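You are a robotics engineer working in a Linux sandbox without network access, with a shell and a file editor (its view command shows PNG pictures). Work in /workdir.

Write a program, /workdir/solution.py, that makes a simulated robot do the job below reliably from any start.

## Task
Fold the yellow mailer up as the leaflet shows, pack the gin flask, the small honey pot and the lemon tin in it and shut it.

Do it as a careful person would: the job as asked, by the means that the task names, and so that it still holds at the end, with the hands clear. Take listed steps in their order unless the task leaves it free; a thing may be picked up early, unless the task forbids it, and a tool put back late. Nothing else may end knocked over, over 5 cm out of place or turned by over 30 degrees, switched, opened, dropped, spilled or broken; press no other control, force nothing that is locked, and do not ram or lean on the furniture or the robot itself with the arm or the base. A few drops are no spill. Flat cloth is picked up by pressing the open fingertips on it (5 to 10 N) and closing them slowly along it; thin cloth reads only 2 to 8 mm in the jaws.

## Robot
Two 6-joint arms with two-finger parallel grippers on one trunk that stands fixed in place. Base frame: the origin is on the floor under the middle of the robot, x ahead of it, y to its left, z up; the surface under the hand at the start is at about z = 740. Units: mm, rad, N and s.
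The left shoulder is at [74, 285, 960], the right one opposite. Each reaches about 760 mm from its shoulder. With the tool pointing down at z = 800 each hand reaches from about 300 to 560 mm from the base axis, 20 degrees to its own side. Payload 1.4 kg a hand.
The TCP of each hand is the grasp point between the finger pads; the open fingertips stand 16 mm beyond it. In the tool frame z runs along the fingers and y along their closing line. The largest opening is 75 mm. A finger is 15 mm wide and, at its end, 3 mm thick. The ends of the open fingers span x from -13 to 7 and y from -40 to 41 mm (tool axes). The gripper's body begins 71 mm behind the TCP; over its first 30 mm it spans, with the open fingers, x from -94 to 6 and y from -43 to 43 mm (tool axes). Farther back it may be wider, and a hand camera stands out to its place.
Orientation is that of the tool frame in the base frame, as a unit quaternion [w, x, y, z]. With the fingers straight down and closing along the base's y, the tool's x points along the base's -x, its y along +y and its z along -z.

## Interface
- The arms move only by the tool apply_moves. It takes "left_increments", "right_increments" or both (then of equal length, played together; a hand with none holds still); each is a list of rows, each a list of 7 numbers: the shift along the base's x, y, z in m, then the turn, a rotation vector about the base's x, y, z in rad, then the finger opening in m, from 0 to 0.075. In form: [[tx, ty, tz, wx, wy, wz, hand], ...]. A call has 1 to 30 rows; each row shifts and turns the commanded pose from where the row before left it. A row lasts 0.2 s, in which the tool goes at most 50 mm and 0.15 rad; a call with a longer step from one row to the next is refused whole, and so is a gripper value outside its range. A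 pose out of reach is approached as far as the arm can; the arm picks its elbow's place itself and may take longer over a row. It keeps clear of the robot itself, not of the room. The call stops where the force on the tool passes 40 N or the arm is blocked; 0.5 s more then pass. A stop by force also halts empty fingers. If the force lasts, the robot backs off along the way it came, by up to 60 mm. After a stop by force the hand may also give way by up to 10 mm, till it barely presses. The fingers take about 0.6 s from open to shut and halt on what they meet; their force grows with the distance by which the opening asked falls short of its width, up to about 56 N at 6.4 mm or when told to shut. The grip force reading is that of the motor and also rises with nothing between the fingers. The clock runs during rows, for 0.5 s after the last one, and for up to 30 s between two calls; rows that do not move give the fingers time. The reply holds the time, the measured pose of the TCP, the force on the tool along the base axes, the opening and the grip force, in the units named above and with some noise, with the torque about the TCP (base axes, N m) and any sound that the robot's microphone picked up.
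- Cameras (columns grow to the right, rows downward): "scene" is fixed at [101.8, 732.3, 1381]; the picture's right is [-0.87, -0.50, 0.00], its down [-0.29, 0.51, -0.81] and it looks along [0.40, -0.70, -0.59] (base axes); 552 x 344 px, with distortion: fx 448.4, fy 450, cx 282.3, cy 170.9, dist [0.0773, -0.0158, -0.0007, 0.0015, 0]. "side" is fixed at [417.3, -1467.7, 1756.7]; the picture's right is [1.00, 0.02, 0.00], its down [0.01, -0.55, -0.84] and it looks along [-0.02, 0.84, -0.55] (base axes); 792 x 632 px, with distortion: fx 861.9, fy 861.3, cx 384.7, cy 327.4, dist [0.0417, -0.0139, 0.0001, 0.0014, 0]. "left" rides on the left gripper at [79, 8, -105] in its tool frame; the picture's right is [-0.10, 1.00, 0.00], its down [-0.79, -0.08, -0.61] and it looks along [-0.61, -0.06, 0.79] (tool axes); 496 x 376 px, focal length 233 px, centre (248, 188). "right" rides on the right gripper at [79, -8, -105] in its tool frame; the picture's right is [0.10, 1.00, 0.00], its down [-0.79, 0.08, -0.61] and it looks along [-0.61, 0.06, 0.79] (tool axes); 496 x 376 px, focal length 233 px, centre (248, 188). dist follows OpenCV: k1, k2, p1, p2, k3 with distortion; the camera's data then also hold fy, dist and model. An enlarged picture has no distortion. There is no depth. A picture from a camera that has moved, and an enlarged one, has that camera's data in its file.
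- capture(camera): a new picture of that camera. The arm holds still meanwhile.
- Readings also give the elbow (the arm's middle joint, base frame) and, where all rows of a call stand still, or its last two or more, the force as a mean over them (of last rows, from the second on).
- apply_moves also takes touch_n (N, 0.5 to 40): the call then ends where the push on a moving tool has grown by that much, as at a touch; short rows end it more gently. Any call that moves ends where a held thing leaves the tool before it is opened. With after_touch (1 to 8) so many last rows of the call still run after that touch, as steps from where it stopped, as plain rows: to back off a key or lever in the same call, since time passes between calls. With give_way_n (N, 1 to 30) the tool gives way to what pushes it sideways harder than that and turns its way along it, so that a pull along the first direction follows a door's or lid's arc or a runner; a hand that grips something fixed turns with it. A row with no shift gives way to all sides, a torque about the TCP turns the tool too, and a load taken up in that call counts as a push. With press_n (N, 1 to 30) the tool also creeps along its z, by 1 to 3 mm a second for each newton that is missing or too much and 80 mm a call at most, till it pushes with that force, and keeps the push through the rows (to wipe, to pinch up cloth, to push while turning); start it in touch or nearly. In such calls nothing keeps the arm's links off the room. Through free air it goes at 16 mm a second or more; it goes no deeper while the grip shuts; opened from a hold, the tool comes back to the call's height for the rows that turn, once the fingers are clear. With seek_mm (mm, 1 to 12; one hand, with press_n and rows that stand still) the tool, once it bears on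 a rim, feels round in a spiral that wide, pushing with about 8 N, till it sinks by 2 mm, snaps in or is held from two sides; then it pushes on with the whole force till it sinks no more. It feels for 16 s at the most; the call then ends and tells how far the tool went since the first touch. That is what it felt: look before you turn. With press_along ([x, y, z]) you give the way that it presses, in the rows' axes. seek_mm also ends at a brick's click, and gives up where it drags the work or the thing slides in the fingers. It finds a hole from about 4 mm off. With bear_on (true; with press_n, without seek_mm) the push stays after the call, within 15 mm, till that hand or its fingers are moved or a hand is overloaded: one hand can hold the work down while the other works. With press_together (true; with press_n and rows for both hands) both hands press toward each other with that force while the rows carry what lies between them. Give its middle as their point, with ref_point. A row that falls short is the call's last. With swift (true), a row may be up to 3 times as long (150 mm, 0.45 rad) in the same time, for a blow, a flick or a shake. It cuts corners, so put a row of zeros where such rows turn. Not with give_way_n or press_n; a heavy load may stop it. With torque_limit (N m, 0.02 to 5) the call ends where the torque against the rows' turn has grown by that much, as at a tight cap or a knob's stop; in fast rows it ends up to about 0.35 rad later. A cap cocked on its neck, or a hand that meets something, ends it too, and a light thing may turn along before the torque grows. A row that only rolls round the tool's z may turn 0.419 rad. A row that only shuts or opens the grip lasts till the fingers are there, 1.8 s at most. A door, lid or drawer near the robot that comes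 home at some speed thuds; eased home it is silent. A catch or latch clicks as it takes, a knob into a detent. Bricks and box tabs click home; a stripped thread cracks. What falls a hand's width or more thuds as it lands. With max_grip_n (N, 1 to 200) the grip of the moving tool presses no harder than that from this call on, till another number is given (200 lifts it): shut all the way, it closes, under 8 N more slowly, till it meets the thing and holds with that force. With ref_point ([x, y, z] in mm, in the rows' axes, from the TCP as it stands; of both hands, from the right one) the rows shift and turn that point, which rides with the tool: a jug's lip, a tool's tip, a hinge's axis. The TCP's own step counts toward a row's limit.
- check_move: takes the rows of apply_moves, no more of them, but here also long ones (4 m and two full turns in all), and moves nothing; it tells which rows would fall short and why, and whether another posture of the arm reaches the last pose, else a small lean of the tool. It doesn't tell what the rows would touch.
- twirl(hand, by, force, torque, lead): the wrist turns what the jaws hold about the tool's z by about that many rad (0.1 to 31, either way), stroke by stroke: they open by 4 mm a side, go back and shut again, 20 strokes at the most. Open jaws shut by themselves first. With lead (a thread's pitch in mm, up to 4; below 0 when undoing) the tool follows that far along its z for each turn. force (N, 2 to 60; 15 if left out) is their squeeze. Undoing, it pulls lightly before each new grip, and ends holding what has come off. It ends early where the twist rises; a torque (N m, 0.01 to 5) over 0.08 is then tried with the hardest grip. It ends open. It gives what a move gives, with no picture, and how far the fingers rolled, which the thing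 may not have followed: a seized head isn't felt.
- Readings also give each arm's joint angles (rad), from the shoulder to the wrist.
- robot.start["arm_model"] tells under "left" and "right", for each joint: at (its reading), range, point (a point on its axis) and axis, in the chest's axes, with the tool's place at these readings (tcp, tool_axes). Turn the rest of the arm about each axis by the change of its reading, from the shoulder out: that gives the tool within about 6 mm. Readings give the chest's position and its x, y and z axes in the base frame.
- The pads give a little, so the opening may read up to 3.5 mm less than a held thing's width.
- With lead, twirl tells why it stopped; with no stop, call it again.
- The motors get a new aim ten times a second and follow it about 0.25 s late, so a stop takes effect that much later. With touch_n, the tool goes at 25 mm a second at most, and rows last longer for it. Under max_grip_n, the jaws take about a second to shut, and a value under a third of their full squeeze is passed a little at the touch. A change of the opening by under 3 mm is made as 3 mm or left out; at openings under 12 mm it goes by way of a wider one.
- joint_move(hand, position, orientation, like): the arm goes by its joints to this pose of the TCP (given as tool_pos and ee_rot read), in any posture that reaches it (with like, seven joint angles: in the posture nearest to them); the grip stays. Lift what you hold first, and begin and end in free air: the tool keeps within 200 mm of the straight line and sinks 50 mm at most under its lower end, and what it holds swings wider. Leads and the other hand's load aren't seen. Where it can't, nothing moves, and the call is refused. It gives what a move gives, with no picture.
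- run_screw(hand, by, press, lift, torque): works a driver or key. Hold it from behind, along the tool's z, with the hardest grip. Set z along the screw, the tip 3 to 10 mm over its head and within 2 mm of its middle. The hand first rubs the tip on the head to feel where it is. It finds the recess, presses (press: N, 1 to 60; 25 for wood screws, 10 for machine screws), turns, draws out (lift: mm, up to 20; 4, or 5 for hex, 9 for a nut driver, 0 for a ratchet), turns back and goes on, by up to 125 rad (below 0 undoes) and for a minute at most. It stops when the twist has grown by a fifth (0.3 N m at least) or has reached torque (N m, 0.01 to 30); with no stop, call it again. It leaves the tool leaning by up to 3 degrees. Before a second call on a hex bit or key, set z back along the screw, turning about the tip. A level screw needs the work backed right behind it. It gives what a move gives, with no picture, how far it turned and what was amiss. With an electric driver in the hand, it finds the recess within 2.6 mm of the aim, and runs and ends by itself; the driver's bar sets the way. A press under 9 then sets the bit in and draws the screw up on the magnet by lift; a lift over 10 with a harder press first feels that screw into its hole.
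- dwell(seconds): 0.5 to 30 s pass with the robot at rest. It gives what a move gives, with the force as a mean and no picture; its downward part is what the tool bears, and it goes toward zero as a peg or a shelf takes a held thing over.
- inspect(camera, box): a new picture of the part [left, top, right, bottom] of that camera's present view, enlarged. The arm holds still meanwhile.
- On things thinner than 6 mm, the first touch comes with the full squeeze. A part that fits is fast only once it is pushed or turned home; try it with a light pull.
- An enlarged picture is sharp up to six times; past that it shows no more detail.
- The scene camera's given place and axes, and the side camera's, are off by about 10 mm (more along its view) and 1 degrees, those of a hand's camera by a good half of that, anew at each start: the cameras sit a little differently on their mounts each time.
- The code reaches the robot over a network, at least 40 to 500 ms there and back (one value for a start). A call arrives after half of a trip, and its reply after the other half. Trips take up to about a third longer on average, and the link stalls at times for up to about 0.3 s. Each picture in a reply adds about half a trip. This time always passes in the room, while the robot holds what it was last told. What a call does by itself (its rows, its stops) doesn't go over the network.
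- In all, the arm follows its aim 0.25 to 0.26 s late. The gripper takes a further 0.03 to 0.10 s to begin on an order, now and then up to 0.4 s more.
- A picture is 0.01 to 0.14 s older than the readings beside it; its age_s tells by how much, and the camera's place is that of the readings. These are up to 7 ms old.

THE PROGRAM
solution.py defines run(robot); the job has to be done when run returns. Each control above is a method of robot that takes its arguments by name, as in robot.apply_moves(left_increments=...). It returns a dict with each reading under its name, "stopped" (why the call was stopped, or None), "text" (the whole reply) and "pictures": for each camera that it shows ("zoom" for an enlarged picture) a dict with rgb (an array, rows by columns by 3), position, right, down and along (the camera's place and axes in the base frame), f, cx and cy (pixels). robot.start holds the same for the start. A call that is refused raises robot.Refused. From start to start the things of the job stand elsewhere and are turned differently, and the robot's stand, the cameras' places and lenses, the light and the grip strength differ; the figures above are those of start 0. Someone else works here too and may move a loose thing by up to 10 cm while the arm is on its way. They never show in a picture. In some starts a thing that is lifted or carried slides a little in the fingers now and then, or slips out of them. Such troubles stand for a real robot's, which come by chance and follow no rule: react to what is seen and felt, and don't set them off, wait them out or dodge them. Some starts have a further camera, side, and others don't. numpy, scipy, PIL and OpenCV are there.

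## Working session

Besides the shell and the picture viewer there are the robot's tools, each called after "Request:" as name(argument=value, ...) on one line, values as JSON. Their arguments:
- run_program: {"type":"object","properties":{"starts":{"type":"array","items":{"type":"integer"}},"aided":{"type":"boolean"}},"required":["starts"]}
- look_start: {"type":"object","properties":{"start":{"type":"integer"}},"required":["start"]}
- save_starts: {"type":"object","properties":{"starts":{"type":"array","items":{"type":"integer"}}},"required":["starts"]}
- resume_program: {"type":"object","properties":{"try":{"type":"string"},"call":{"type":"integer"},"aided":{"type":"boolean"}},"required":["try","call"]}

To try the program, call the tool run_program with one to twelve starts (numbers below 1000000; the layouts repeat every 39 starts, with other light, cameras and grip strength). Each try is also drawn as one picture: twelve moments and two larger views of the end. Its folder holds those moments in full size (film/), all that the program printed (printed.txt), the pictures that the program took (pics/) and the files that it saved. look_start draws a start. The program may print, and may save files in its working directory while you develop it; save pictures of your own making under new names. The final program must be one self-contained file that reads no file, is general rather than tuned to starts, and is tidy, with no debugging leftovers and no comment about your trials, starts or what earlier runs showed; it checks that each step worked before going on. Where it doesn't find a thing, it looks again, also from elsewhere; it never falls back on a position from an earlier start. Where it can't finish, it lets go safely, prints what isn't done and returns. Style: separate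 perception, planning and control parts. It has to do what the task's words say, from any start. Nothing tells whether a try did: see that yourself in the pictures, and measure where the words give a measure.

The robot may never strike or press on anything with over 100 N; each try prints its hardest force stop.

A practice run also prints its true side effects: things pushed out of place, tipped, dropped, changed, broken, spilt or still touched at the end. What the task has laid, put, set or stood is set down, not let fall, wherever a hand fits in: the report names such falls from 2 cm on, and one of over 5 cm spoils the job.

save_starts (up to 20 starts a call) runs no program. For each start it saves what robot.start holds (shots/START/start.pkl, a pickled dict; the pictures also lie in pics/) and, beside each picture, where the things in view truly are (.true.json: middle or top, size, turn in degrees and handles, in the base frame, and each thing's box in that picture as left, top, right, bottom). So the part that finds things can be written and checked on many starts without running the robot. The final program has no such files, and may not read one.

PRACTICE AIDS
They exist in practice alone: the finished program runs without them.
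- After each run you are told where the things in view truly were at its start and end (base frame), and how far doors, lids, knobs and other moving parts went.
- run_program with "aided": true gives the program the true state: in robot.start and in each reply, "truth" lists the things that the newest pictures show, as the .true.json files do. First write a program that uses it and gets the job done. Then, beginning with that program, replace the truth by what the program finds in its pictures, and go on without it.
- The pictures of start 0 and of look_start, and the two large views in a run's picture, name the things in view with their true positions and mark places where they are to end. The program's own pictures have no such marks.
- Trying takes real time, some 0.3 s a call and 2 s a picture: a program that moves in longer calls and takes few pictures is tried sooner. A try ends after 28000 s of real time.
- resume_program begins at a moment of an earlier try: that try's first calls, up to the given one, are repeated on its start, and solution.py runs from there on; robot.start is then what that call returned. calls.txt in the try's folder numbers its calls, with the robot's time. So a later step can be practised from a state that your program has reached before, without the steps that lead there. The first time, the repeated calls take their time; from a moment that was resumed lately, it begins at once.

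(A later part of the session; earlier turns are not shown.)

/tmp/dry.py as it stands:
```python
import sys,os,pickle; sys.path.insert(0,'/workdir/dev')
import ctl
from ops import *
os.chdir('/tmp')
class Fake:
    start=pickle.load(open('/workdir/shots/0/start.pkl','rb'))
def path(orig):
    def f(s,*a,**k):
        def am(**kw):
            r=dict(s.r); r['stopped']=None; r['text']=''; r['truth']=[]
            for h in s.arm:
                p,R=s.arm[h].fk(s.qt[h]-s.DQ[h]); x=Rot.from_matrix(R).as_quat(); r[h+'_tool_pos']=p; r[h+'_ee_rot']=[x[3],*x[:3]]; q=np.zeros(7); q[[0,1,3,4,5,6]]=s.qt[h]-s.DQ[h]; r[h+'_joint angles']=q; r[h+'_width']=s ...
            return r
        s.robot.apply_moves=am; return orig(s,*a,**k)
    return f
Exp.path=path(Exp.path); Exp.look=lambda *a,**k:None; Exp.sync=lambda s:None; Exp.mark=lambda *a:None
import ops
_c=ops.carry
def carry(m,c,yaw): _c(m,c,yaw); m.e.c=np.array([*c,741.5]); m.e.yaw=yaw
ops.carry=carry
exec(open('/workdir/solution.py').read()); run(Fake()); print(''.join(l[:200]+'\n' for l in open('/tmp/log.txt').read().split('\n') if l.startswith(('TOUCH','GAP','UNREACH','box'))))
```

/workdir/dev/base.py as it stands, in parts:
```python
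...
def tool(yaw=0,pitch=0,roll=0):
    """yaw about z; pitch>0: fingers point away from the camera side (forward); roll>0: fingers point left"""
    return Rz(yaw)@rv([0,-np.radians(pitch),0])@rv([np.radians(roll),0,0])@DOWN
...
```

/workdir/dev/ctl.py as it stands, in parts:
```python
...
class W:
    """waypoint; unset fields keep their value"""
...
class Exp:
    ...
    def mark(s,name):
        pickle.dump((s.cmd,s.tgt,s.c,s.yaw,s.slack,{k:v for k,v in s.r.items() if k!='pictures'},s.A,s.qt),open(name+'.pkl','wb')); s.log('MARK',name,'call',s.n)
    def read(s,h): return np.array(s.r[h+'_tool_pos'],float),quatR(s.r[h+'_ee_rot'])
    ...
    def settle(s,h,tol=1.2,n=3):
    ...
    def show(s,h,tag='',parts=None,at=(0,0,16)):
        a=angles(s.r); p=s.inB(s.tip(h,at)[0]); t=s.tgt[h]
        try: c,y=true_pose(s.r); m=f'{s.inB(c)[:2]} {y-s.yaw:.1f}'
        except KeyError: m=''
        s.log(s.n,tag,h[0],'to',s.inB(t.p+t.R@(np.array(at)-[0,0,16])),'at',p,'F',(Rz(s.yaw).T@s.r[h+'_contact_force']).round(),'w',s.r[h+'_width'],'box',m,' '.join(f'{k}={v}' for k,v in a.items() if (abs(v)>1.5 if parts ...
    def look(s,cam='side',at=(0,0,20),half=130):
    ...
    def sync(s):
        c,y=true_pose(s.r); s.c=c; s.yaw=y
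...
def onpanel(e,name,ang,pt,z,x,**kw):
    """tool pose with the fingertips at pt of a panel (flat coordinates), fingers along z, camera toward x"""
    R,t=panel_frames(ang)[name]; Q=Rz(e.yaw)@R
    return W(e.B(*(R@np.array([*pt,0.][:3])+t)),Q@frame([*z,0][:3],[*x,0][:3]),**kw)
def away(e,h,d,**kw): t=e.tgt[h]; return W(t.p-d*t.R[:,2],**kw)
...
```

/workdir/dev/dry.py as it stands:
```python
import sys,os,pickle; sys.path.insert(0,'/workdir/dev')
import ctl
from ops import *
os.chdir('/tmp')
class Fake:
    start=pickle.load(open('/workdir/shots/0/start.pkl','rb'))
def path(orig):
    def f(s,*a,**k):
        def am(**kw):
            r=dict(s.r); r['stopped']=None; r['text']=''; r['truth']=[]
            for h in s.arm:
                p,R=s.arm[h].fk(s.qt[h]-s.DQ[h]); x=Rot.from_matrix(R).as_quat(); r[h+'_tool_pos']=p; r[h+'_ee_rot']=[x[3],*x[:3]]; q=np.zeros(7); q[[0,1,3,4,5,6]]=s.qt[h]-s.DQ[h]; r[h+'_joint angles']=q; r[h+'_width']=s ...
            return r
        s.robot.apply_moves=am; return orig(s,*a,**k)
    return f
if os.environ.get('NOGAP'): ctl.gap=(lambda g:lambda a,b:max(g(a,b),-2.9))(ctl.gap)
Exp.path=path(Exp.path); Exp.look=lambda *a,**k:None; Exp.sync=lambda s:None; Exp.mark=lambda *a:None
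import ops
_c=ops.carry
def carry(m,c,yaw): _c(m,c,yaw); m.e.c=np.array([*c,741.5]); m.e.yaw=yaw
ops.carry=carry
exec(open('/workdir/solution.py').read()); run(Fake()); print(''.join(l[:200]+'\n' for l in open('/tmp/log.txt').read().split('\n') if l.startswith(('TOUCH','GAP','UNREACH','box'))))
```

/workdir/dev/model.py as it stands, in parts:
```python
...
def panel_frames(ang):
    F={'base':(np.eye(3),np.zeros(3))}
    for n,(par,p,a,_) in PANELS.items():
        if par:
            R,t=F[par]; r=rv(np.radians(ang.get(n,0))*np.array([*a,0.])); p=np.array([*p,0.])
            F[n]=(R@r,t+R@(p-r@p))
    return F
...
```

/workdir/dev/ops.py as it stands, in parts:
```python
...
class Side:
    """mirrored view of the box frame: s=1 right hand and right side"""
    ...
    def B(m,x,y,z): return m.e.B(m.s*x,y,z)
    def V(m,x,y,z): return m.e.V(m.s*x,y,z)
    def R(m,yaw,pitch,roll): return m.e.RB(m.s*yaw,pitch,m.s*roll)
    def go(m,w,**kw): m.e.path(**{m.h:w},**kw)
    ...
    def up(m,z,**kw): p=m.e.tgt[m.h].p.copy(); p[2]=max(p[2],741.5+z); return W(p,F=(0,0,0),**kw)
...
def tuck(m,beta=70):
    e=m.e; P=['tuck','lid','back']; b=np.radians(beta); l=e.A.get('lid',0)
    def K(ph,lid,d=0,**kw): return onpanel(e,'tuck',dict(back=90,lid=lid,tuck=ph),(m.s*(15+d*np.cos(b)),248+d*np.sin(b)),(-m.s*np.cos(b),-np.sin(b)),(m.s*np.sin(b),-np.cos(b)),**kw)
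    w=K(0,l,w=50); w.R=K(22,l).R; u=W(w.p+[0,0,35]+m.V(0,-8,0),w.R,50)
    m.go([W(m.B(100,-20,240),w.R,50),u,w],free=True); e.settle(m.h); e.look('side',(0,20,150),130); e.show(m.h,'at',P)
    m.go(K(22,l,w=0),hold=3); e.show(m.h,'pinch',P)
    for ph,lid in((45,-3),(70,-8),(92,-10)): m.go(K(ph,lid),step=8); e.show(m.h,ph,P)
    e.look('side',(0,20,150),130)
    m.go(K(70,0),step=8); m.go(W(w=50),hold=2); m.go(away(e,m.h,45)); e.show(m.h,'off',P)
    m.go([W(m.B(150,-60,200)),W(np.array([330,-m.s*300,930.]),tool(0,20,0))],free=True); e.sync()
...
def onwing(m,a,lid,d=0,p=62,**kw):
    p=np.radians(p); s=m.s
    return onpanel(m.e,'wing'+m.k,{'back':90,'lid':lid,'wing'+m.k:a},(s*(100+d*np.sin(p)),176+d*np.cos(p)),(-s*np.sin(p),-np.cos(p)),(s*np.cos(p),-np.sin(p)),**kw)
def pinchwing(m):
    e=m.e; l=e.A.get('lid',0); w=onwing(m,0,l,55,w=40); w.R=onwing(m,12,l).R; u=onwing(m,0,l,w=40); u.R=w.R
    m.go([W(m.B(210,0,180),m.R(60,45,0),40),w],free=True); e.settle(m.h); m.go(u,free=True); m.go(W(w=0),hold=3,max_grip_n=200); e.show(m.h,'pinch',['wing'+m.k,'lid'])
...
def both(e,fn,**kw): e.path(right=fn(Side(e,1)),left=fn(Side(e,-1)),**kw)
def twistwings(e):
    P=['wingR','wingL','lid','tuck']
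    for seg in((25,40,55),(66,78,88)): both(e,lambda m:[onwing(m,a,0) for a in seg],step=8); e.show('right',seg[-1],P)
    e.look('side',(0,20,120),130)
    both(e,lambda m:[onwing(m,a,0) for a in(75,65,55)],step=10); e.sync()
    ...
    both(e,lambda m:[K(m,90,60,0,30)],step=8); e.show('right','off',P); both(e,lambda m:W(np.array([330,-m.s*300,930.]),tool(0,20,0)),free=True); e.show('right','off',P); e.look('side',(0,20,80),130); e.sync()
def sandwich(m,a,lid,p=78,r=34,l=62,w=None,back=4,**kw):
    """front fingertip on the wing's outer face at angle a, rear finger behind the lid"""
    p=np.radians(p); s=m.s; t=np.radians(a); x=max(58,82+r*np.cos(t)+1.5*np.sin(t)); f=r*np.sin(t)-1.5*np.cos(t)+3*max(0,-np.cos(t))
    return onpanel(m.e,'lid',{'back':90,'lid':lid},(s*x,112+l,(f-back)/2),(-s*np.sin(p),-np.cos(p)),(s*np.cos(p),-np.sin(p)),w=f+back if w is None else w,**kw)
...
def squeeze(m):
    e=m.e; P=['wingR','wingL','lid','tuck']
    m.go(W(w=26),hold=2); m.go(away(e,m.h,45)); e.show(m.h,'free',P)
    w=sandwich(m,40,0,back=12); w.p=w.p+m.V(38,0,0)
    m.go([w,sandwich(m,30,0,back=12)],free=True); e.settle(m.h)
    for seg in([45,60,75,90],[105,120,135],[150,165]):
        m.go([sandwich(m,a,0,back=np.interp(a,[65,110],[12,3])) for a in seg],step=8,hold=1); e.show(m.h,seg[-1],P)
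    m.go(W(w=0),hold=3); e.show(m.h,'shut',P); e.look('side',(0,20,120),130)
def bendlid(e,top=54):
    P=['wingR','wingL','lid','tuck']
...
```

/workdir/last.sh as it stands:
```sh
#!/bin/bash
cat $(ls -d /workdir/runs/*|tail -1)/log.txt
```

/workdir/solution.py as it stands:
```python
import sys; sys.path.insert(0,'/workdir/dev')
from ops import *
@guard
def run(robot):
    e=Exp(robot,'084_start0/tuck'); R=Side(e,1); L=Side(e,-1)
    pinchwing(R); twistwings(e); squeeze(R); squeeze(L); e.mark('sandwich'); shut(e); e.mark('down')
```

Request:
resume_program(try="084_start0", call=314, aided=true)

```text
start 0: the program ran to its end; ended at 666 s after 44 calls; force stops 0; side effects: kit box left dust is still touched; picture: runs/087_start0/film.png
truly, at the start (base frame, mm): yellow mailer middle [398.0, -63.0, 741.0], turned -98.0 degrees; gin flask middle [425.0, 259.0, 751.0], turned 180.0 degrees; yellow mailer inside top [402.0, -63.0, 743.0], turned -98.0 degrees; small honey pot middle [303.0, -439.0, 756.0], turned 156.0 degrees; lemon tin middle [421.0, -387.0, 749.0], turned 136.0 degrees; yellow mailer left front ear middle [334.0, 62.0, 741.0], turned to -0.0 degrees (shut 90.0, open 0.0); yellow mailer front wall middle [317.0, -50.0, 741.0], turned to 0.0 degrees (shut 90.0, open 0.0); yellow mailer left outer wall middle [416.0, 59.0, 741.0], turned to -0.0 degrees (shut 90.0, open 0.0); yellow mailer left wall top middle [421.0, 91.0, 741.0], turned to 0.0 degrees (shut 90.0, open 0.0); yellow mailer right inner wall middle [371.0, -247.0, 741.0], turned to 0.0 degrees (shut 90.0, open 0.0); yellow mailer right wall top middle [376.0, -216.0, 741.0], turned to 0.0 degrees (shut 90.0, open 0.0); yellow mailer right front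 ear middle [301.0, -163.0, 741.0], turned to -0.0 degrees (shut 90.0, open 0.0); yellow mailer right outer wall middle [381.0, -184.0, 741.0], turned to -0.0 degrees (shut 90.0, open 0.0); yellow mailer left inner wall middle [426.0, 122.0, 741.0], turned to 0.0 degrees (shut 90.0, open 0.0); yellow mailer left back ear middle [496.0, 38.0, 741.0], turned to 0.0 degrees (shut 90.0, open 0.0); yellow mailer right back ear middle [463.0, -187.0, 741.0], turned to 0.0 degrees (shut 90.0, open 0.0)
truly, at the end (base frame, mm): yellow mailer middle [359.0, -51.0, 741.0], turned -90.0 degrees; gin flask middle [351.0, -31.0, 754.0], turned -180.0 degrees; small honey pot middle [351.0, -108.0, 759.0], turned -161.0 degrees; lemon tin middle [351.0, -37.0, 775.0], turned -179.0 degrees; yellow mailer left lid wing middle [389.0, 38.0, 851.0], turned to 70.6 degrees (shut 90.0, open 0.0); yellow mailer left wall top middle [359.0, 39.0, 800.0], turned to 83.7 degrees (shut 90.0, open 0.0); yellow mailer left back ear middle [388.0, 39.0, 769.0], turned to 89.5 degrees (shut 90.0, open 0.0); yellow mailer left outer wall middle [359.0, 42.0, 771.0], turned to 89.6 degrees (shut 90.0, open 0.0); yellow mailer left inner wall middle [359.0, 35.0, 772.0], turned to 95.6 degrees (shut 90.0, open 0.0); yellow mailer front wall middle [305.0, -51.0, 770.0], turned to 89.6 degrees (shut 90.0, open 0.0); yellow mailer lid middle [409.0, -51.0, 852.0], turned to 2.4 degrees (shut 90.0, open 0.0); yellow mailer left front ear middle [328.0, 39.0, 769.0], turned to 89.5 degrees (shut 90.0, open 0.0); yellow mailer tuck flap middle [386.0, -51.0, 920.0], turned to 48.1 degrees (shut 90.0, open 0.0); yellow mailer back wall middle [413.0, -51.0, 771.0], turned to 91.0 degrees (shut 90.0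, open 0.0); yellow mailer right lid wing middle [389.0, -128.0, 851.0], turned to 103.2 degrees (shut 90.0, open 0.0); yellow mailer right wall top middle [360.0, -141.0, 799.0], turned to 91.5 degrees (shut 90.0, open 0.0)
truly, parts that move: yellow mailer left front ear turns from 90 (shut) to 0 (open) degrees: -0 at the start, -0 to 89.5 on the way, 89.5 at the end; yellow mailer front wall turns from 90 (shut) to 0 (open) degrees: 0 at the start, 0 to 89.6 on the way, 89.6 at the end; yellow mailer left outer wall turns from 90 (shut) to 0 (open) degrees: -0 at the start, -0 to 89.6 on the way, 89.6 at the end; yellow mailer left wall top turns from 90 (shut) to 0 (open) degrees: 0 at the start, 0 to 83.7 on the way, 83.7 at the end; yellow mailer right inner wall turns from 90 (shut) to 0 (open) degrees: 0 at the start, 0 to 87.8 on the way, 87.8 at the end; yellow mailer right wall top turns from 90 (shut) to 0 (open) degrees: 0 at the start, 0 to 91.6 on the way, 91.5 at the end; yellow mailer right front ear turns from 90 (shut) to 0 (open) degrees: -0 at the start, -0 to 89.5 on the way, 89.5 at the end; yellow mailer right outer wall turns from 90 (shut) to 0 (open) degrees: -0 at the start, -0 to 89.5 on the way, 89.5 at the end
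ERR unreachable
```

```bash
cd /workdir; ./last.sh | cut -c1-190 | tail -n +8
```

```text
15 135 r to [ 59.   41.9 120. ] at [ 63.4  45.6 121. ] F [4. 1. 1.] w 30.4 box [-2.  2.] 0.8 wingR=121.2 wingL=55.3 lid=-0.4 tuck=48.3
16 165 r to [ 58.   48.9 120. ] at [ 61.8  47.6 120. ] F [ 1. -8.  2.] w 17.2 box [-4.  0.] -1.1 wingR=141.8 wingL=57.2 lid=-0.9 tuck=48.3
17 shut r to [ 58.   48.9 120. ] at [ 61.8  49.3 120.2] F [ 3. -3.  2.] w 3.7 box [-5. -1.] -1.9 wingL=58.2 wingR=172.0 lid=-1.2 tuck=48.3
20 free l to [-114.1    6.   143.1] at [-114.4    6.7  142.9] F [ 2.  5. -3.] w 26.0 box [-6. -2.] -2.2 wingR=172.0 wingL=43.4 lid=-1.0 tuck=48.3
  settle [3.5, 3.4, 1.6] 1.7
25 90 l to [-83.5  40.5 120. ] at [-87.9  41.2 118.4] F [-4.  3. -1.] w 40.7 box [-7. -2.] -3.0 wingL=87.6 wingR=172.0 lid=-1.0 tuck=48.3
26 135 l to [-59.   41.9 120. ] at [-74.8  48.7 117.5] F [-7. -3.  4.] w 29.9 box [-3.  3.] -4.2 wingL=100.8 wingR=172.0 lid=-0.9 tuck=48.3
27 165 l to [-58.   48.9 120. ] at [-74.3  56.3 116.9] F [-7. -4.  3.] w 16.6 box [-2.  3.] -4.2 wingR=172.0 wingL=103.3 lid=-0.9 tuck=48.3
28 shut l to [-58.   48.9 120. ] at [-76.4  61.7 116. ] F [-7. -3.  3.] w 0.0 box [-1.  3.] -3.8 wingR=172.0 wingL=87.6 lid=-1.0 tuck=48.3
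MARK sandwich call 29
32 50 l to [-89.3  72.6  95.4] at [-90.   69.5  93. ] F [0. 1. 2.] w 0.0 box [0. 0.] 0.0 wingL=55.4 lid=1.6 tuck=48.2 wingR=103.3
  settle [4.0, 4.1, 1.4] 1.1
GAP body right 16
    38 (62.4, 56.4) f 0.5 err [-1.7  0.6  0.5] lag -0.3 c 2.9 wingR=103.3 wingL=55.4 lid=1.6 tuck=48.2
GAP body right 15
    39 (76.8, 57.8) f 0.4 err [-1.7  0.6  0.2] lag 0.3 c 1.9 wingR=103.3 wingL=55.4 lid=1.6 tuck=48.2
GAP body right 16
    40 (91.2, 59.2) f 0.5 err [-1.1  0.3  0.7] lag -0.2 c 1.4 wingR=103.3 wingL=55.4 lid=1.6 tuck=48.2
    41 (105.6, 60.6) f 0.4 err [-0.4 -0.3  0. ] lag -0.3 c 1.5 wingR=103.3 wingL=55.4 lid=1.6 tuck=48.2
    42 (120.0, 62.0) f 0.3 err [-1.2 -1.1  0.1] lag -1.1 c 2.2 wingR=103.3 wingL=55.4 lid=1.6 tuck=48.2
MARK folded call 43
44 56 r to [  4.  -37.4  86.9] at [  4.  -37.6  87. ] F [ 2. -0.  2.] w 0.0 box [ 30. -27.] 6.0 wingL=70.6 lid=2.4 tuck=48.1 wingR=103.2
44 56 l to [-58.    0.8  90. ] at [-61.6   2.9  88.4] F [-1.  2. -1.] w 0.0 box [ 30. -27.] 6.0 wingL=70.6 lid=2.4 tuck=48.1 wingR=103.2
UNREACH left [-58.   -2.2  84.3] 0.009768533780302105 [ 17.9  48.7 144.3 -88.   23.2 -75.7] [('run', 120), ('run', 6), ('shut', 220)]
```

View /workdir/v/a.png

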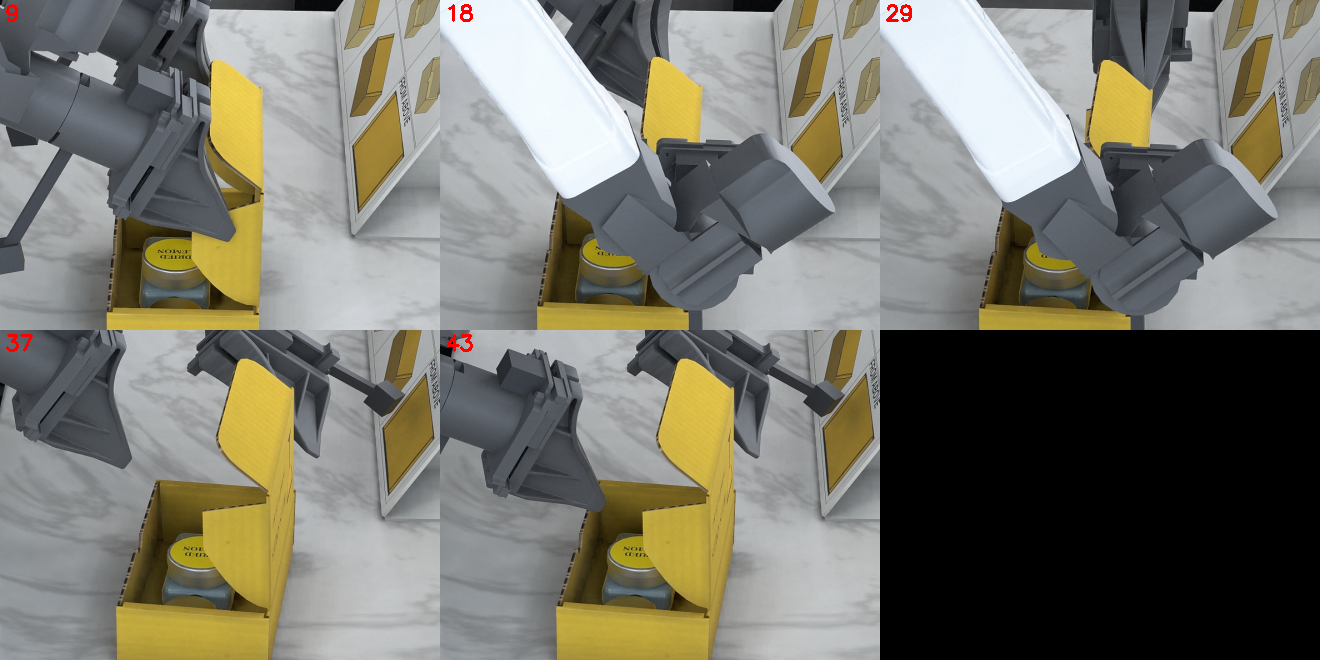

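```bash
cd /workdir; python - <<'E'
s=open('/workdir/dev/ops.py').read()
s=s.replace("m.go(away(e,m.h,45)); e.show(m.h,'free',P)","m.go(away(e,m.h,45)); e.show(m.h,'free',P); e.sync()")
s=s.replace("m.go([sandwich(m,a,0,back=np.interp(a,[65,110],[12,3])) for a in seg],step=8,hold=1); e.show(m.h,seg[-1],P)\n    m.go(W(w=0),hold=3); e.show(m.h,'shut',P); e.look('side',(0,20,120),130)\ndef bendlid","m.go([sandwich(m,a,0,back=np.interp(a,[125,165],[14,5]),F=m.V(-np.interp(a,[45,90,135,165],[0,2.5,2.5,1]),0,0)) for a in seg],step=8,hold=1); e.show(m.h,seg[-1],P)\n    m.go(sandwich(m,170,0,w=0,F=(0,0,0)),hold=3); e.show(m.h,'shut',P); e.look('side',(0,20,120),130)\ndef bendlid")
open('/workdir/dev/ops.py','w').write(s)
E
python dev/dry.py
```

```text
(no output)
```

Request:
resume_program(try="084_start0", call=314, aided=true)

```text
start 0: the program ran to its end; ended at 691 s after 61 calls; force stops 0; side effects: none; picture: runs/088_start0/film.png
truly, at the start (base frame, mm): yellow mailer middle [398.0, -63.0, 741.0], turned -98.0 degrees; gin flask middle [425.0, 259.0, 751.0], turned 180.0 degrees; yellow mailer inside top [402.0, -63.0, 743.0], turned -98.0 degrees; small honey pot middle [303.0, -439.0, 756.0], turned 156.0 degrees; lemon tin middle [421.0, -387.0, 749.0], turned 136.0 degrees; yellow mailer left front ear middle [334.0, 62.0, 741.0], turned to -0.0 degrees (shut 90.0, open 0.0); yellow mailer front wall middle [317.0, -50.0, 741.0], turned to 0.0 degrees (shut 90.0, open 0.0); yellow mailer left outer wall middle [416.0, 59.0, 741.0], turned to -0.0 degrees (shut 90.0, open 0.0); yellow mailer left wall top middle [421.0, 91.0, 741.0], turned to 0.0 degrees (shut 90.0, open 0.0); yellow mailer right inner wall middle [371.0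, -247.0, 741.0], turned to 0.0 degrees (shut 90.0, open 0.0); yellow mailer right wall top middle [376.0, -216.0, 741.0], turned to 0.0 degrees (shut 90.0, open 0.0); yellow mailer right front ear middle [301.0, -163.0, 741.0], turned to -0.0 degrees (shut 90.0, open 0.0); yellow mailer right outer wall middle [381.0, -184.0, 741.0], turned to -0.0 degrees (shut 90.0, open 0.0); yellow mailer left inner wall middle [426.0, 122.0, 741.0], turned to 0.0 degrees (shut 90.0, open 0.0); yellow mailer left back ear middle [496.0, 38.0, 741.0], turned to 0.0 degrees (shut 90.0, open 0.0); yellow mailer right back ear middle [463.0, -187.0, 741.0], turned to 0.0 degrees (shut 90.0, open 0.0)
truly, at the end (base frame, mm): yellow mailer middle [484.0, 20.0, 741.0], turned -82.0 degrees; gin flask middle [468.0, 40.0, 754.0], turned -173.0 degrees; yellow mailer inside top [488.0, 21.0, 743.0], turned -82.0 degrees; small honey pot middle [479.0, -33.0, 759.0], turned -151.0 degrees; lemon tin middle [472.0, 35.0, 775.0], turned -172.0 degrees; yellow mailer tuck flap middle [439.0, 14.0, 872.0], turned to 48.5 degrees (shut 90.0, open 0.0); yellow mailer front wall middle [431.0, 13.0, 770.0], turned to 90.2 degrees (shut 90.0, open 0.0); yellow mailer right lid wing middle [497.0, -56.0, 822.0], turned to 103.3 degrees (shut 90.0, open 0.0); yellow mailer lid middle [500.0, 23.0, 837.0], turned to 44.6 degrees (shut 90.0, open 0.0); yellow mailer right wall top middle [497.0, -69.0, 799.0], turned to 91.5 degrees (shut 90.0, open 0.0); yellow mailer right front ear middle [467.0, -73.0, 769.0], turned to 89.5 degrees (shut 90.0, open 0.0); yellow mailer right inner wall middle [497.0, -65.0, 771.0], turned to 87.8 degrees (shut 90.0, open 0.0); yellow mailer left lid wing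 middle [475.0, 97.0, 822.0], turned to 103.4 degrees (shut 90.0, open 0.0); yellow mailer right outer wall middle [498.0, -72.0, 771.0], turned to 89.5 degrees (shut 90.0, open 0.0); yellow mailer left wall top middle [472.0, 110.0, 800.0], turned to 83.7 degrees (shut 90.0, open 0.0); yellow mailer right back ear middle [527.0, -65.0, 769.0], turned to 89.5 degrees (shut 90.0, open 0.0)
truly, parts that move: yellow mailer left front ear turns from 90 (shut) to 0 (open) degrees: -0 at the start, -0 to 89.5 on the way, 89.5 at the end; yellow mailer front wall turns from 90 (shut) to 0 (open) degrees: 0 at the start, 0 to 90.2 on the way, 90.2 at the end; yellow mailer left outer wall turns from 90 (shut) to 0 (open) degrees: -0 at the start, -0 to 89.6 on the way, 89.6 at the end; yellow mailer left wall top turns from 90 (shut) to 0 (open) degrees: 0 at the start, 0 to 83.7 on the way, 83.7 at the end; yellow mailer right inner wall turns from 90 (shut) to 0 (open) degrees: 0 at the start, 0 to 87.8 on the way, 87.8 at the end; yellow mailer right wall top turns from 90 (shut) to 0 (open) degrees: 0 at the start, 0 to 91.6 on the way, 91.5 at the end; yellow mailer right front ear turns from 90 (shut) to 0 (open) degrees: -0 at the start, -0 to 89.5 on the way, 89.5 at the end; yellow mailer right outer wall turns from 90 (shut) to 0 (open) degrees: -0 at the start, -0 to 89.5 on the way, 89.5 at the end
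```

```bash
cd /workdir; ./last.sh | cut -c1-190 | tail -n +6
```

```text
  settle [3.9, 1.2, 0.9] 0.9
16 90 r to [ 83.5  44.  120. ] at [ 82.3  42.7 120. ] F [ 2.  4. -3.] w 46.2 box [ 0. -1.] 0.0 wingR=89.7 wingL=56.3 lid=-0.3
17 135 r to [ 59.   46.3 120. ] at [ 57.3  43.7 121.4] F [3. 0. 2.] w 39.3 box [-1. -0.] 0.5 wingR=127.4 wingL=56.0 lid=-0.4 tuck=48.3
18 165 r to [ 58.   49.9 120. ] at [ 56.5  46.2 121. ] F [ 2. -6.  0.] w 18.2 box [-2. -1.] -0.3 wingR=147.8 wingL=57.2 lid=-0.6 tuck=48.3
19 shut r to [ 58.   50.8 120. ] at [ 57.2  50.1 120.8] F [ 2. -1.  3.] w 4.8 box [-2. -2.] -1.1 wingR=172.0 wingL=57.9 lid=-0.8 tuck=48.3
22 free l to [-113.2    4.4  143.1] at [-113.6    4.5  142.9] F [ 3.  3. -2.] w 26.0 box [-2. -2.] -1.4 wingR=172.0 wingL=43.8 lid=-0.8 tuck=48.3
  settle [4.9, 2.0, 3.3] 1.1
27 90 l to [-83.5  44.  120. ] at [-81.9  39.6 115.9] F [-2.  2. -1.] w 49.2 box [0. 0.] -0.0 wingR=172.0 wingL=87.1 lid=-0.7 tuck=48.3
28 135 l to [-59.   46.3 120. ] at [-58.   40.6 116.1] F [-3.  5. -2.] w 39.1 box [0. 0.] -0.5 wingL=123.0 wingR=172.0 lid=-0.7 tuck=48.3
29 165 l to [-58.   49.9 120. ] at [-58.5  47.1 115.9] F [-1. -4.  0.] w 16.1 box [ 0. -1.] 0.3 wingL=147.8 wingR=172.0 lid=-0.6 tuck=48.3
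30 shut l to [-58.   50.8 120. ] at [-59.4  49.7 115.7] F [ 1. -4.  1.] w 4.4 box [ 0.1 -2. ] 1.4 wingR=172.0 wingL=172.0 lid=-0.3 tuck=48.2
MARK sandwich call 31
34 50 l to [-67.7  17.7  95.4] at [-64.9   8.2  95.6] F [ 0. -5.  6.] w 4.4 box [0. 0.] 0.0 wingL=172.0 lid=47.9 tuck=48.2 wingR=103.3
  settle [2.0, 2.1, 1.5] 1.7
    40 (62.4, 56.4) f 0.5 err [ 1.9 -4.  -6. ] lag 4.0 c 3.4 wingR=103.3 wingL=172.0 lid=48.4 tuck=64.0
    41 (76.8, 57.8) f 1.4 err [ 1.3 -4.8 -5.6] lag 1.6 c 2.2 wingR=103.3 wingL=172.0 lid=48.9 tuck=73.0
    42 (91.2, 59.2) f 2.0 err [ 1.2 -4.2 -6.3] lag 0.7 c 1.5 wingR=103.3 wingL=172.0 lid=49.3 tuck=80.0
    43 (105.6, 60.6) f 2.4 err [ 1.5 -4.  -7.8] lag -0.4 c 1.6 wingR=103.3 wingL=172.0 lid=49.5 tuck=83.6
    44 (120.0, 62.0) f 2.2 err [ 2.6 -2.2 -7.9] lag -0.8 c 2.5 wingR=103.3 wingL=172.0 lid=49.6 tuck=87.8
MARK folded call 45
46 56 r to [  4.  -37.4  86.9] at [  4.2 -32.8  93.6] F [ 0. -1.  4.] w 0.0 box [-12.5  20.2] 8.0 wingL=172.0 tuck=81.7 lid=56.3 wingR=103.3
46 56 l to [-58.    0.8  90. ] at [-69.4  11.   87.8] F [-3.  3.  2.] w 4.4 box [-12.5  20.2] 8.0 wingL=172.0 tuck=81.7 lid=56.3 wingR=103.3
47 62 r to [  4.  -42.   77.3] at [  4.3 -37.8  83.4] F [ 0. -0.  5.] w 0.0 box [-12.5  20.2] 8.1 tuck=78.7 wingL=172.0 lid=62.2 wingR=103.3
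47 62 l to [-58.   -2.2  84.3] at [-69.1   7.6  82.8] F [-2.  4.  3.] w 4.4 box [-12.5  20.2] 8.1 tuck=78.7 wingL=172.0 lid=62.2 wingR=103.3
48 68 r to [  4.  -46.1  67.3] at [  4.5 -39.8  77.1] F [ 1. -0.  5.] w 0.0 box [-11.4  19.2] 7.2 tuck=83.6 wingL=172.0 lid=64.3 wingR=103.6
48 68 l to [-58.   -4.7  78.3] at [-68.    3.8  83.3] F [-3.  1.  8.] w 4.6 box [-11.4  19.2] 7.2 tuck=83.6 wingL=172.0 lid=64.3 wingR=103.6
50 back r to [  4.  -60.6  68.1] at [  2.6 -56.8  74.6] F [-3.  4. -3.] w 0.0 box [-10.3  18.3] 6.8 wingL=172.0 tuck=70.0 lid=64.4 wingR=105.1
51 top r to [ 15.  -26.8  92.8] at [ 15.  -24.6 102.8] F [-2.  1.  9.] w 0.0 box [-9.4 18.4] 6.3 wingL=172.0 tuck=51.2 lid=65.0 wingR=107.7
53 out l to [-118.    -4.7   90.3] at [-117.7  -10.6   85.8] F [ 3.  3. -6.] w 10.8 box [-18.3  17.7] 11.1 tuck=53.1 wingL=103.4 lid=64.7 wingR=108.8
MARK in call 54
56 76 r to [ 15.  -31.   80.7] at [ 12.8 -25.6  94.8] F [ 4. -3. 10.] w 0.0 box [-18.3  17.7] 11.1 tuck=61.4 lid=65.7 wingR=110.9 wingL=103.3
57 83 r to [ 15.  -33.2  70.2] at [ 12.9 -25.4  92.7] F [ 2. -3. 14.] w 0.0 box [-18.3  17.7] 11.1 tuck=63.2 lid=66.9 wingR=113.4 wingL=103.3
58 90 r to [ 15.  -34.   59.5] at [ 23.2 -45.5  45.8] F [ 2. -2.  3.] w 0.0 box [-18.4  18.7] 11.4 tuck=52.5 lid=84.8 wingR=148.5 wingL=132.9 [r front/f-1:3,14=-3]
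59 90 r to [ 15.  -34.   59.5] at [ 37.1 -62.2  26.2] F [-0. -1.  3.] w 0.0 box [-18.5  19.7] 11.3 tuck=61.0 wingR=137.4 lid=76.6 wingL=116.9 [r front/f-1:-15,14=-3]
60 off r to [ 15. -34. 118.] at [ 16.3 -34.1 119.6] F [ 1. -0. -3.] w 0.0 box [-31.5  33.8] 12.3 tuck=48.5 wingR=103.3 lid=44.6 wingL=103.4
MARK down call 61
```

View /workdir/v/a.png

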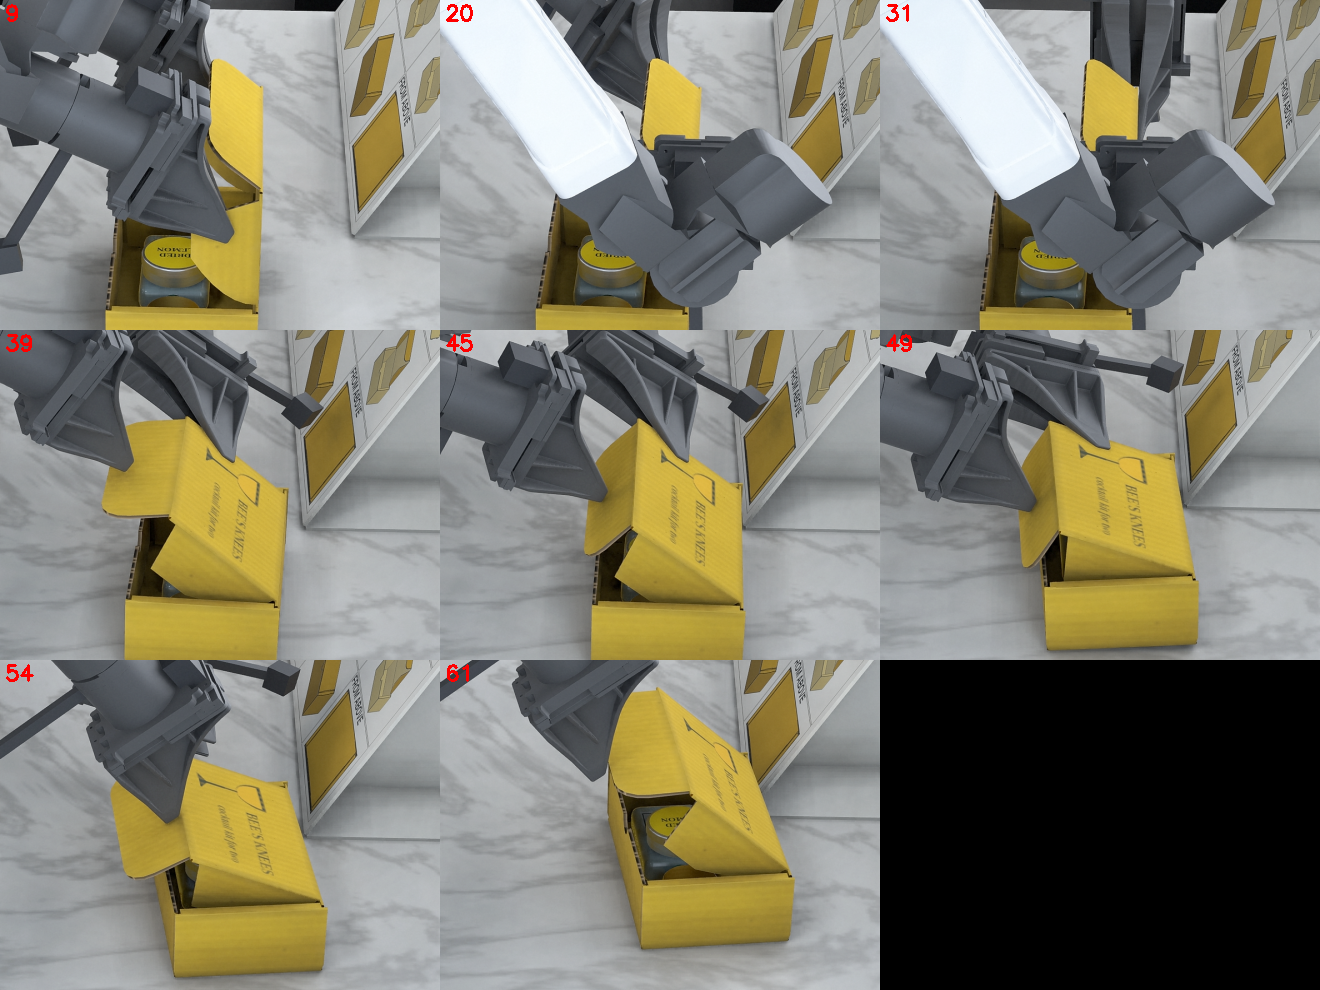

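```bash
cd /workdir
python - <<'E'
s=open('/workdir/dev/ops.py').read()
s=s.replace("def sandwich(m,a,lid,p=78,r=34,l=62,","def sandwich(m,a,lid,p=60,r=34,l=64,").replace("x=max(58,82+","x=max(54,82+")
s+='''
def trim(e,to=83):
    P=['wingR','wingL','lid','tuck']; e.sync()
    def out(m): w=sandwich(m,75,0,back=8); w.p=w.p+m.V(40,0,0); return w
    both(e,lambda m:[sandwich(m,a,0,back=6) for a in(150,130,110,90)]+[out(m)],step=10); e.sync()
    def at(m,d,a=to): w=onwing(m,90,0,d,w=40); w.R=onwing(m,a,0).R; return w
    both(e,lambda m:[W(m.B(125,-10,140),at(m,0,50).R,40),at(m,50),at(m,0)],free=False,step=15)
    both(e,lambda m:onwing(m,to,0,w=0),hold=3); e.show('right','trim',P); e.look('side',(0,20,120),130); e.sync()
def tuck3(m,beta=70,a=83):
    e=m.e; P=['tuck','lid','wingR','wingL']; b=np.radians(beta); o=Side(e,-m.s)
    m.go(W(w=24),hold=2); m.go(away(e,m.h,50)); e.show(m.h,'free',P)
    def K(ph,lid,d=0,**kw): return onpanel(e,'tuck',dict(back=90,lid=lid,tuck=ph),(m.s*(38+d*np.cos(b)),248+d*np.sin(b)),(-m.s*np.cos(b),-np.sin(b)),(m.s*np.sin(b),-np.cos(b)),**kw)
    w=K(0,0,w=50); w.R=K(22,0).R; u=W(w.p+[0,0,35]+m.V(0,-8,0),w.R,50)
    m.go([W(m.B(100,-20,240),w.R,50),u,w],free=True); e.settle(m.h); e.show(m.h,'at',P)
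    m.go(K(22,0,w=0),hold=3); e.show(m.h,'pinch',P)
    for ph,lid in((45,-3),(70,-8),(96,-14)): e.path(**{m.h:K(ph,lid),o.h:onwing(o,a,lid)},step=8); e.show(m.h,ph,P)
    e.look('side',(0,20,150),130)
    e.path(**{m.h:K(60,0),o.h:onwing(o,a,0)},step=8); m.go(W(w=50),hold=2); m.go(away(e,m.h,45)); e.show(m.h,'off',P); e.A.setdefault('tuck',48)
    m.go([W(m.B(150,-40,200))],free=True)
    o.go([onwing(o,a,l) for l in(8,16,22)],step=8); e.show(o.h,22,P); o.go(onwing(o,a,8),step=8); o.go(W(w=14),hold=2); o.go([away(e,o.h,45),W(o.B(170,-30,190),o.R(20,40,0)),W(np.array([330,-o.s*300,930.]),tool(0,20,0))]); e.show(o.h,'off',P); e.sync()
def astride(m,lid,ph,rt=36,rl=72,pitch=25,x=10,gt=0,gl=0,flat=None,**kw):
    F=panel_frames({'back':90,'lid':lid,'tuck':ph}); Q,t=F['tuck']; a=(Q@[0,216.7+rt,-1.5-gt]+t)[1:]; Q,t=F['lid']; b=(Q@[0,112+rl,-1.5-gl]+t)[1:]
    if flat is not None: b=a+[flat,0]
    d=b-a; R=rv(m.e.V(1,0,0)*np.arctan2(d[1],d[0]))@m.R(90,pitch,0)
    return W(m.B(x,*(a+b)/2),R,np.hypot(*d),at=(5,0,16),**kw)
def close(m):
    e=m.e; P=['tuck','lid','wingR','wingL']; l=e.A.get('lid',8); V=lambda y,z:m.V(0,y,z)
    w=astride(m,l,48,gt=12,flat=59); m.go([W(w.p+V(-20,40),w.R,w.w,at=w.at),w],free=True); e.settle(m.h); e.look('side',(0,0,130),130)
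    for seg in([(l,50,0),(l+8,58,1.5),(25,62,2)],[(35,63,2.5),(45,64,2.5)],[(55,66,2.5)]):
        m.go([astride(m,a,b,flat=59,F=V(0,-f)) for a,b,f in seg],step=6,hold=1); e.show(m.h,seg[-1],P,(5,0,16))
    e.look('side',(0,0,90),130); e.mark('astride')
    for seg in([(55,76,.7,3.5),(55,86,1.5,4)],[(55,96,2,4),(55,106,2.5,4)],[(55,116,2.5,4)]):
        m.go([astride(m,a,b,F=V(fy,-fz)) for a,b,fy,fz in seg],step=5,hold=1); e.show(m.h,seg[-1],P,(5,0,16))
    e.look('side',(0,0,90),130)
    for a,b,rt in((62,113,33),(69,108,27)): m.go(astride(m,a,b,rt),step=5,hold=1); e.show(m.h,a,P,(5,0,16))
    e.look('side',(0,0,70),130)
    for a,b,fz in((73,102,4),(82,96,5),(90,90,6),(90,90,12)): m.go(astride(m,a,b,8,gt=18,F=V(0,-fz)),step=5,hold=1); e.show(m.h,a,P,(5,0,16))
    m.go([W(F=(0,0,0)),m.up(120)],hold=5); e.show(m.h,'off',P); m.go(W(np.array([330,-m.s*300,930.]),tool(0,20,0))); e.look('side',(0,0,50),130); e.show(m.h,'end',P)
'''
open('/workdir/dev/ops.py','w').write(s)
E
cat > solution.py <<'E'
import sys; sys.path.insert(0,'/workdir/dev')
from ops import *
@guard
def run(robot):
    e=Exp(robot,'080_start0/packed'); R=Side(e,1); L=Side(e,-1)
    pinchwing(L); pinchwing(R); twistwings(e); squeeze(R); squeeze(L); trim(e); e.mark('trim'); tuck3(R); e.mark('tuck'); close(R); e.mark('down')
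E
python dev/dry.py
```

```text
ERR unreachable
UNREACH left [-84.2  13.5 110.6] 0.052969741204914274 [ 49.5  34.4 155.3 -88.  132.9   3.1] [('tuck3', 248), ('go', 9), ('f', 14)]
```

```bash
cd /workdir; python - <<'E'
s=open('/workdir/dev/ops.py').read()
s=s.replace("o.go([onwing(o,a,l) for l in(8,16,22)],step=8); e.show(o.h,22,P); o.go(onwing(o,a,8),step=8); ","")
s=s.replace("l=e.A.get('lid',8)","l=e.A.get('lid',0)")
open('/workdir/dev/ops.py','w').write(s)
E
python dev/dry.py
```

```text
(no output)
```

Request:
resume_program(try="080_start0", call=298, aided=true)

```text
start 0: the program ran to its end; ended at 696 s after 82 calls; force stops 0; side effects: none; picture: runs/089_start0/film.png
truly, at the start (base frame, mm): yellow mailer middle [398.0, -63.0, 741.0], turned -98.0 degrees; gin flask middle [425.0, 259.0, 751.0], turned 180.0 degrees; yellow mailer inside top [402.0, -63.0, 743.0], turned -98.0 degrees; small honey pot middle [303.0, -439.0, 756.0], turned 156.0 degrees; lemon tin middle [421.0, -387.0, 749.0], turned 136.0 degrees; yellow mailer left front ear middle [334.0, 62.0, 741.0], turned to -0.0 degrees (shut 90.0, open 0.0); yellow mailer front wall middle [317.0, -50.0, 741.0], turned to 0.0 degrees (shut 90.0, open 0.0); yellow mailer left outer wall middle [416.0, 59.0, 741.0], turned to -0.0 degrees (shut 90.0, open 0.0); yellow mailer left wall top middle [421.0, 91.0, 741.0], turned to 0.0 degrees (shut 90.0, open 0.0); yellow mailer right inner wall middle [371.0, -247.0, 741.0], turned to 0.0 degrees (shut 90.0, open 0.0); yellow mailer right wall top middle [376.0, -216.0, 741.0], turned to 0.0 degrees (shut 90.0, open 0.0); yellow mailer right front ear middle [301.0, -163.0, 741.0], turned to -0.0 degrees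 (shut 90.0, open 0.0); yellow mailer right outer wall middle [381.0, -184.0, 741.0], turned to -0.0 degrees (shut 90.0, open 0.0); yellow mailer left inner wall middle [426.0, 122.0, 741.0], turned to 0.0 degrees (shut 90.0, open 0.0); yellow mailer left back ear middle [496.0, 38.0, 741.0], turned to 0.0 degrees (shut 90.0, open 0.0); yellow mailer right back ear middle [463.0, -187.0, 741.0], turned to 0.0 degrees (shut 90.0, open 0.0)
truly, at the end (base frame, mm): yellow mailer middle [409.0, -1.0, 741.0], turned -91.0 degrees; gin flask middle [401.0, 19.0, 754.0], turned 179.0 degrees; yellow mailer inside top [413.0, -1.0, 743.0], turned -91.0 degrees; small honey pot middle [397.0, -56.0, 759.0], turned -165.0 degrees; lemon tin middle [402.0, 12.0, 775.0], turned 180.0 degrees; yellow mailer right lid wing middle [405.0, -83.0, 815.0], turned to 88.8 degrees (shut 90.0, open 0.0); yellow mailer right wall top middle [407.0, -91.0, 799.0], turned to 91.6 degrees (shut 90.0, open 0.0); yellow mailer left lid wing middle [409.0, 82.0, 815.0], turned to 88.8 degrees (shut 90.0, open 0.0); yellow mailer left wall top middle [411.0, 89.0, 800.0], turned to 83.7 degrees (shut 90.0, open 0.0); yellow mailer right outer wall middle [407.0, -94.0, 771.0], turned to 89.5 degrees (shut 90.0, open 0.0); yellow mailer right inner wall middle [407.0, -87.0, 771.0], turned to 87.7 degrees (shut 90.0, open 0.0); yellow mailer left outer wall middle [412.0, 93.0, 771.0], turned to 89.6 degrees (shut 90.0, open 0.0); yellow mailer left inner wall middle [411.0, 86.0, 772.0], turned to 95.6 degrees (shut 90.0, open 0.0); yellow mailer left back ear middle [441.0, 89.0, 769.0], turned to 89.5 degrees (shut 90.0, open 0.0); yellow mailer tuck flap middle [354.0, 0.0, 861.0], turned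 to 41.6 degrees (shut 90.0, open 0.0); box leaflet middle [622.0, 323.0, 873.0], turned -90.0 degrees
truly, parts that move: yellow mailer left front ear turns from 90 (shut) to 0 (open) degrees: -0 at the start, -0 to 89.5 on the way, 89.5 at the end; yellow mailer front wall turns from 90 (shut) to 0 (open) degrees: 0 at the start, 0 to 90.1 on the way, 90.1 at the end; yellow mailer left outer wall turns from 90 (shut) to 0 (open) degrees: -0 at the start, -0 to 89.6 on the way, 89.6 at the end; yellow mailer left wall top turns from 90 (shut) to 0 (open) degrees: 0 at the start, 0 to 83.7 on the way, 83.7 at the end; yellow mailer right inner wall turns from 90 (shut) to 0 (open) degrees: 0 at the start, 0 to 87.7 on the way, 87.7 at the end; yellow mailer right wall top turns from 90 (shut) to 0 (open) degrees: 0 at the start, 0 to 91.8 on the way, 91.6 at the end; yellow mailer right front ear turns from 90 (shut) to 0 (open) degrees: -0 at the start, -0 to -0 on the way, -0 at the end; yellow mailer right outer wall turns from 90 (shut) to 0 (open) degrees: -0 at the start, -0 to 89.5 on the way, 89.5 at the end
```

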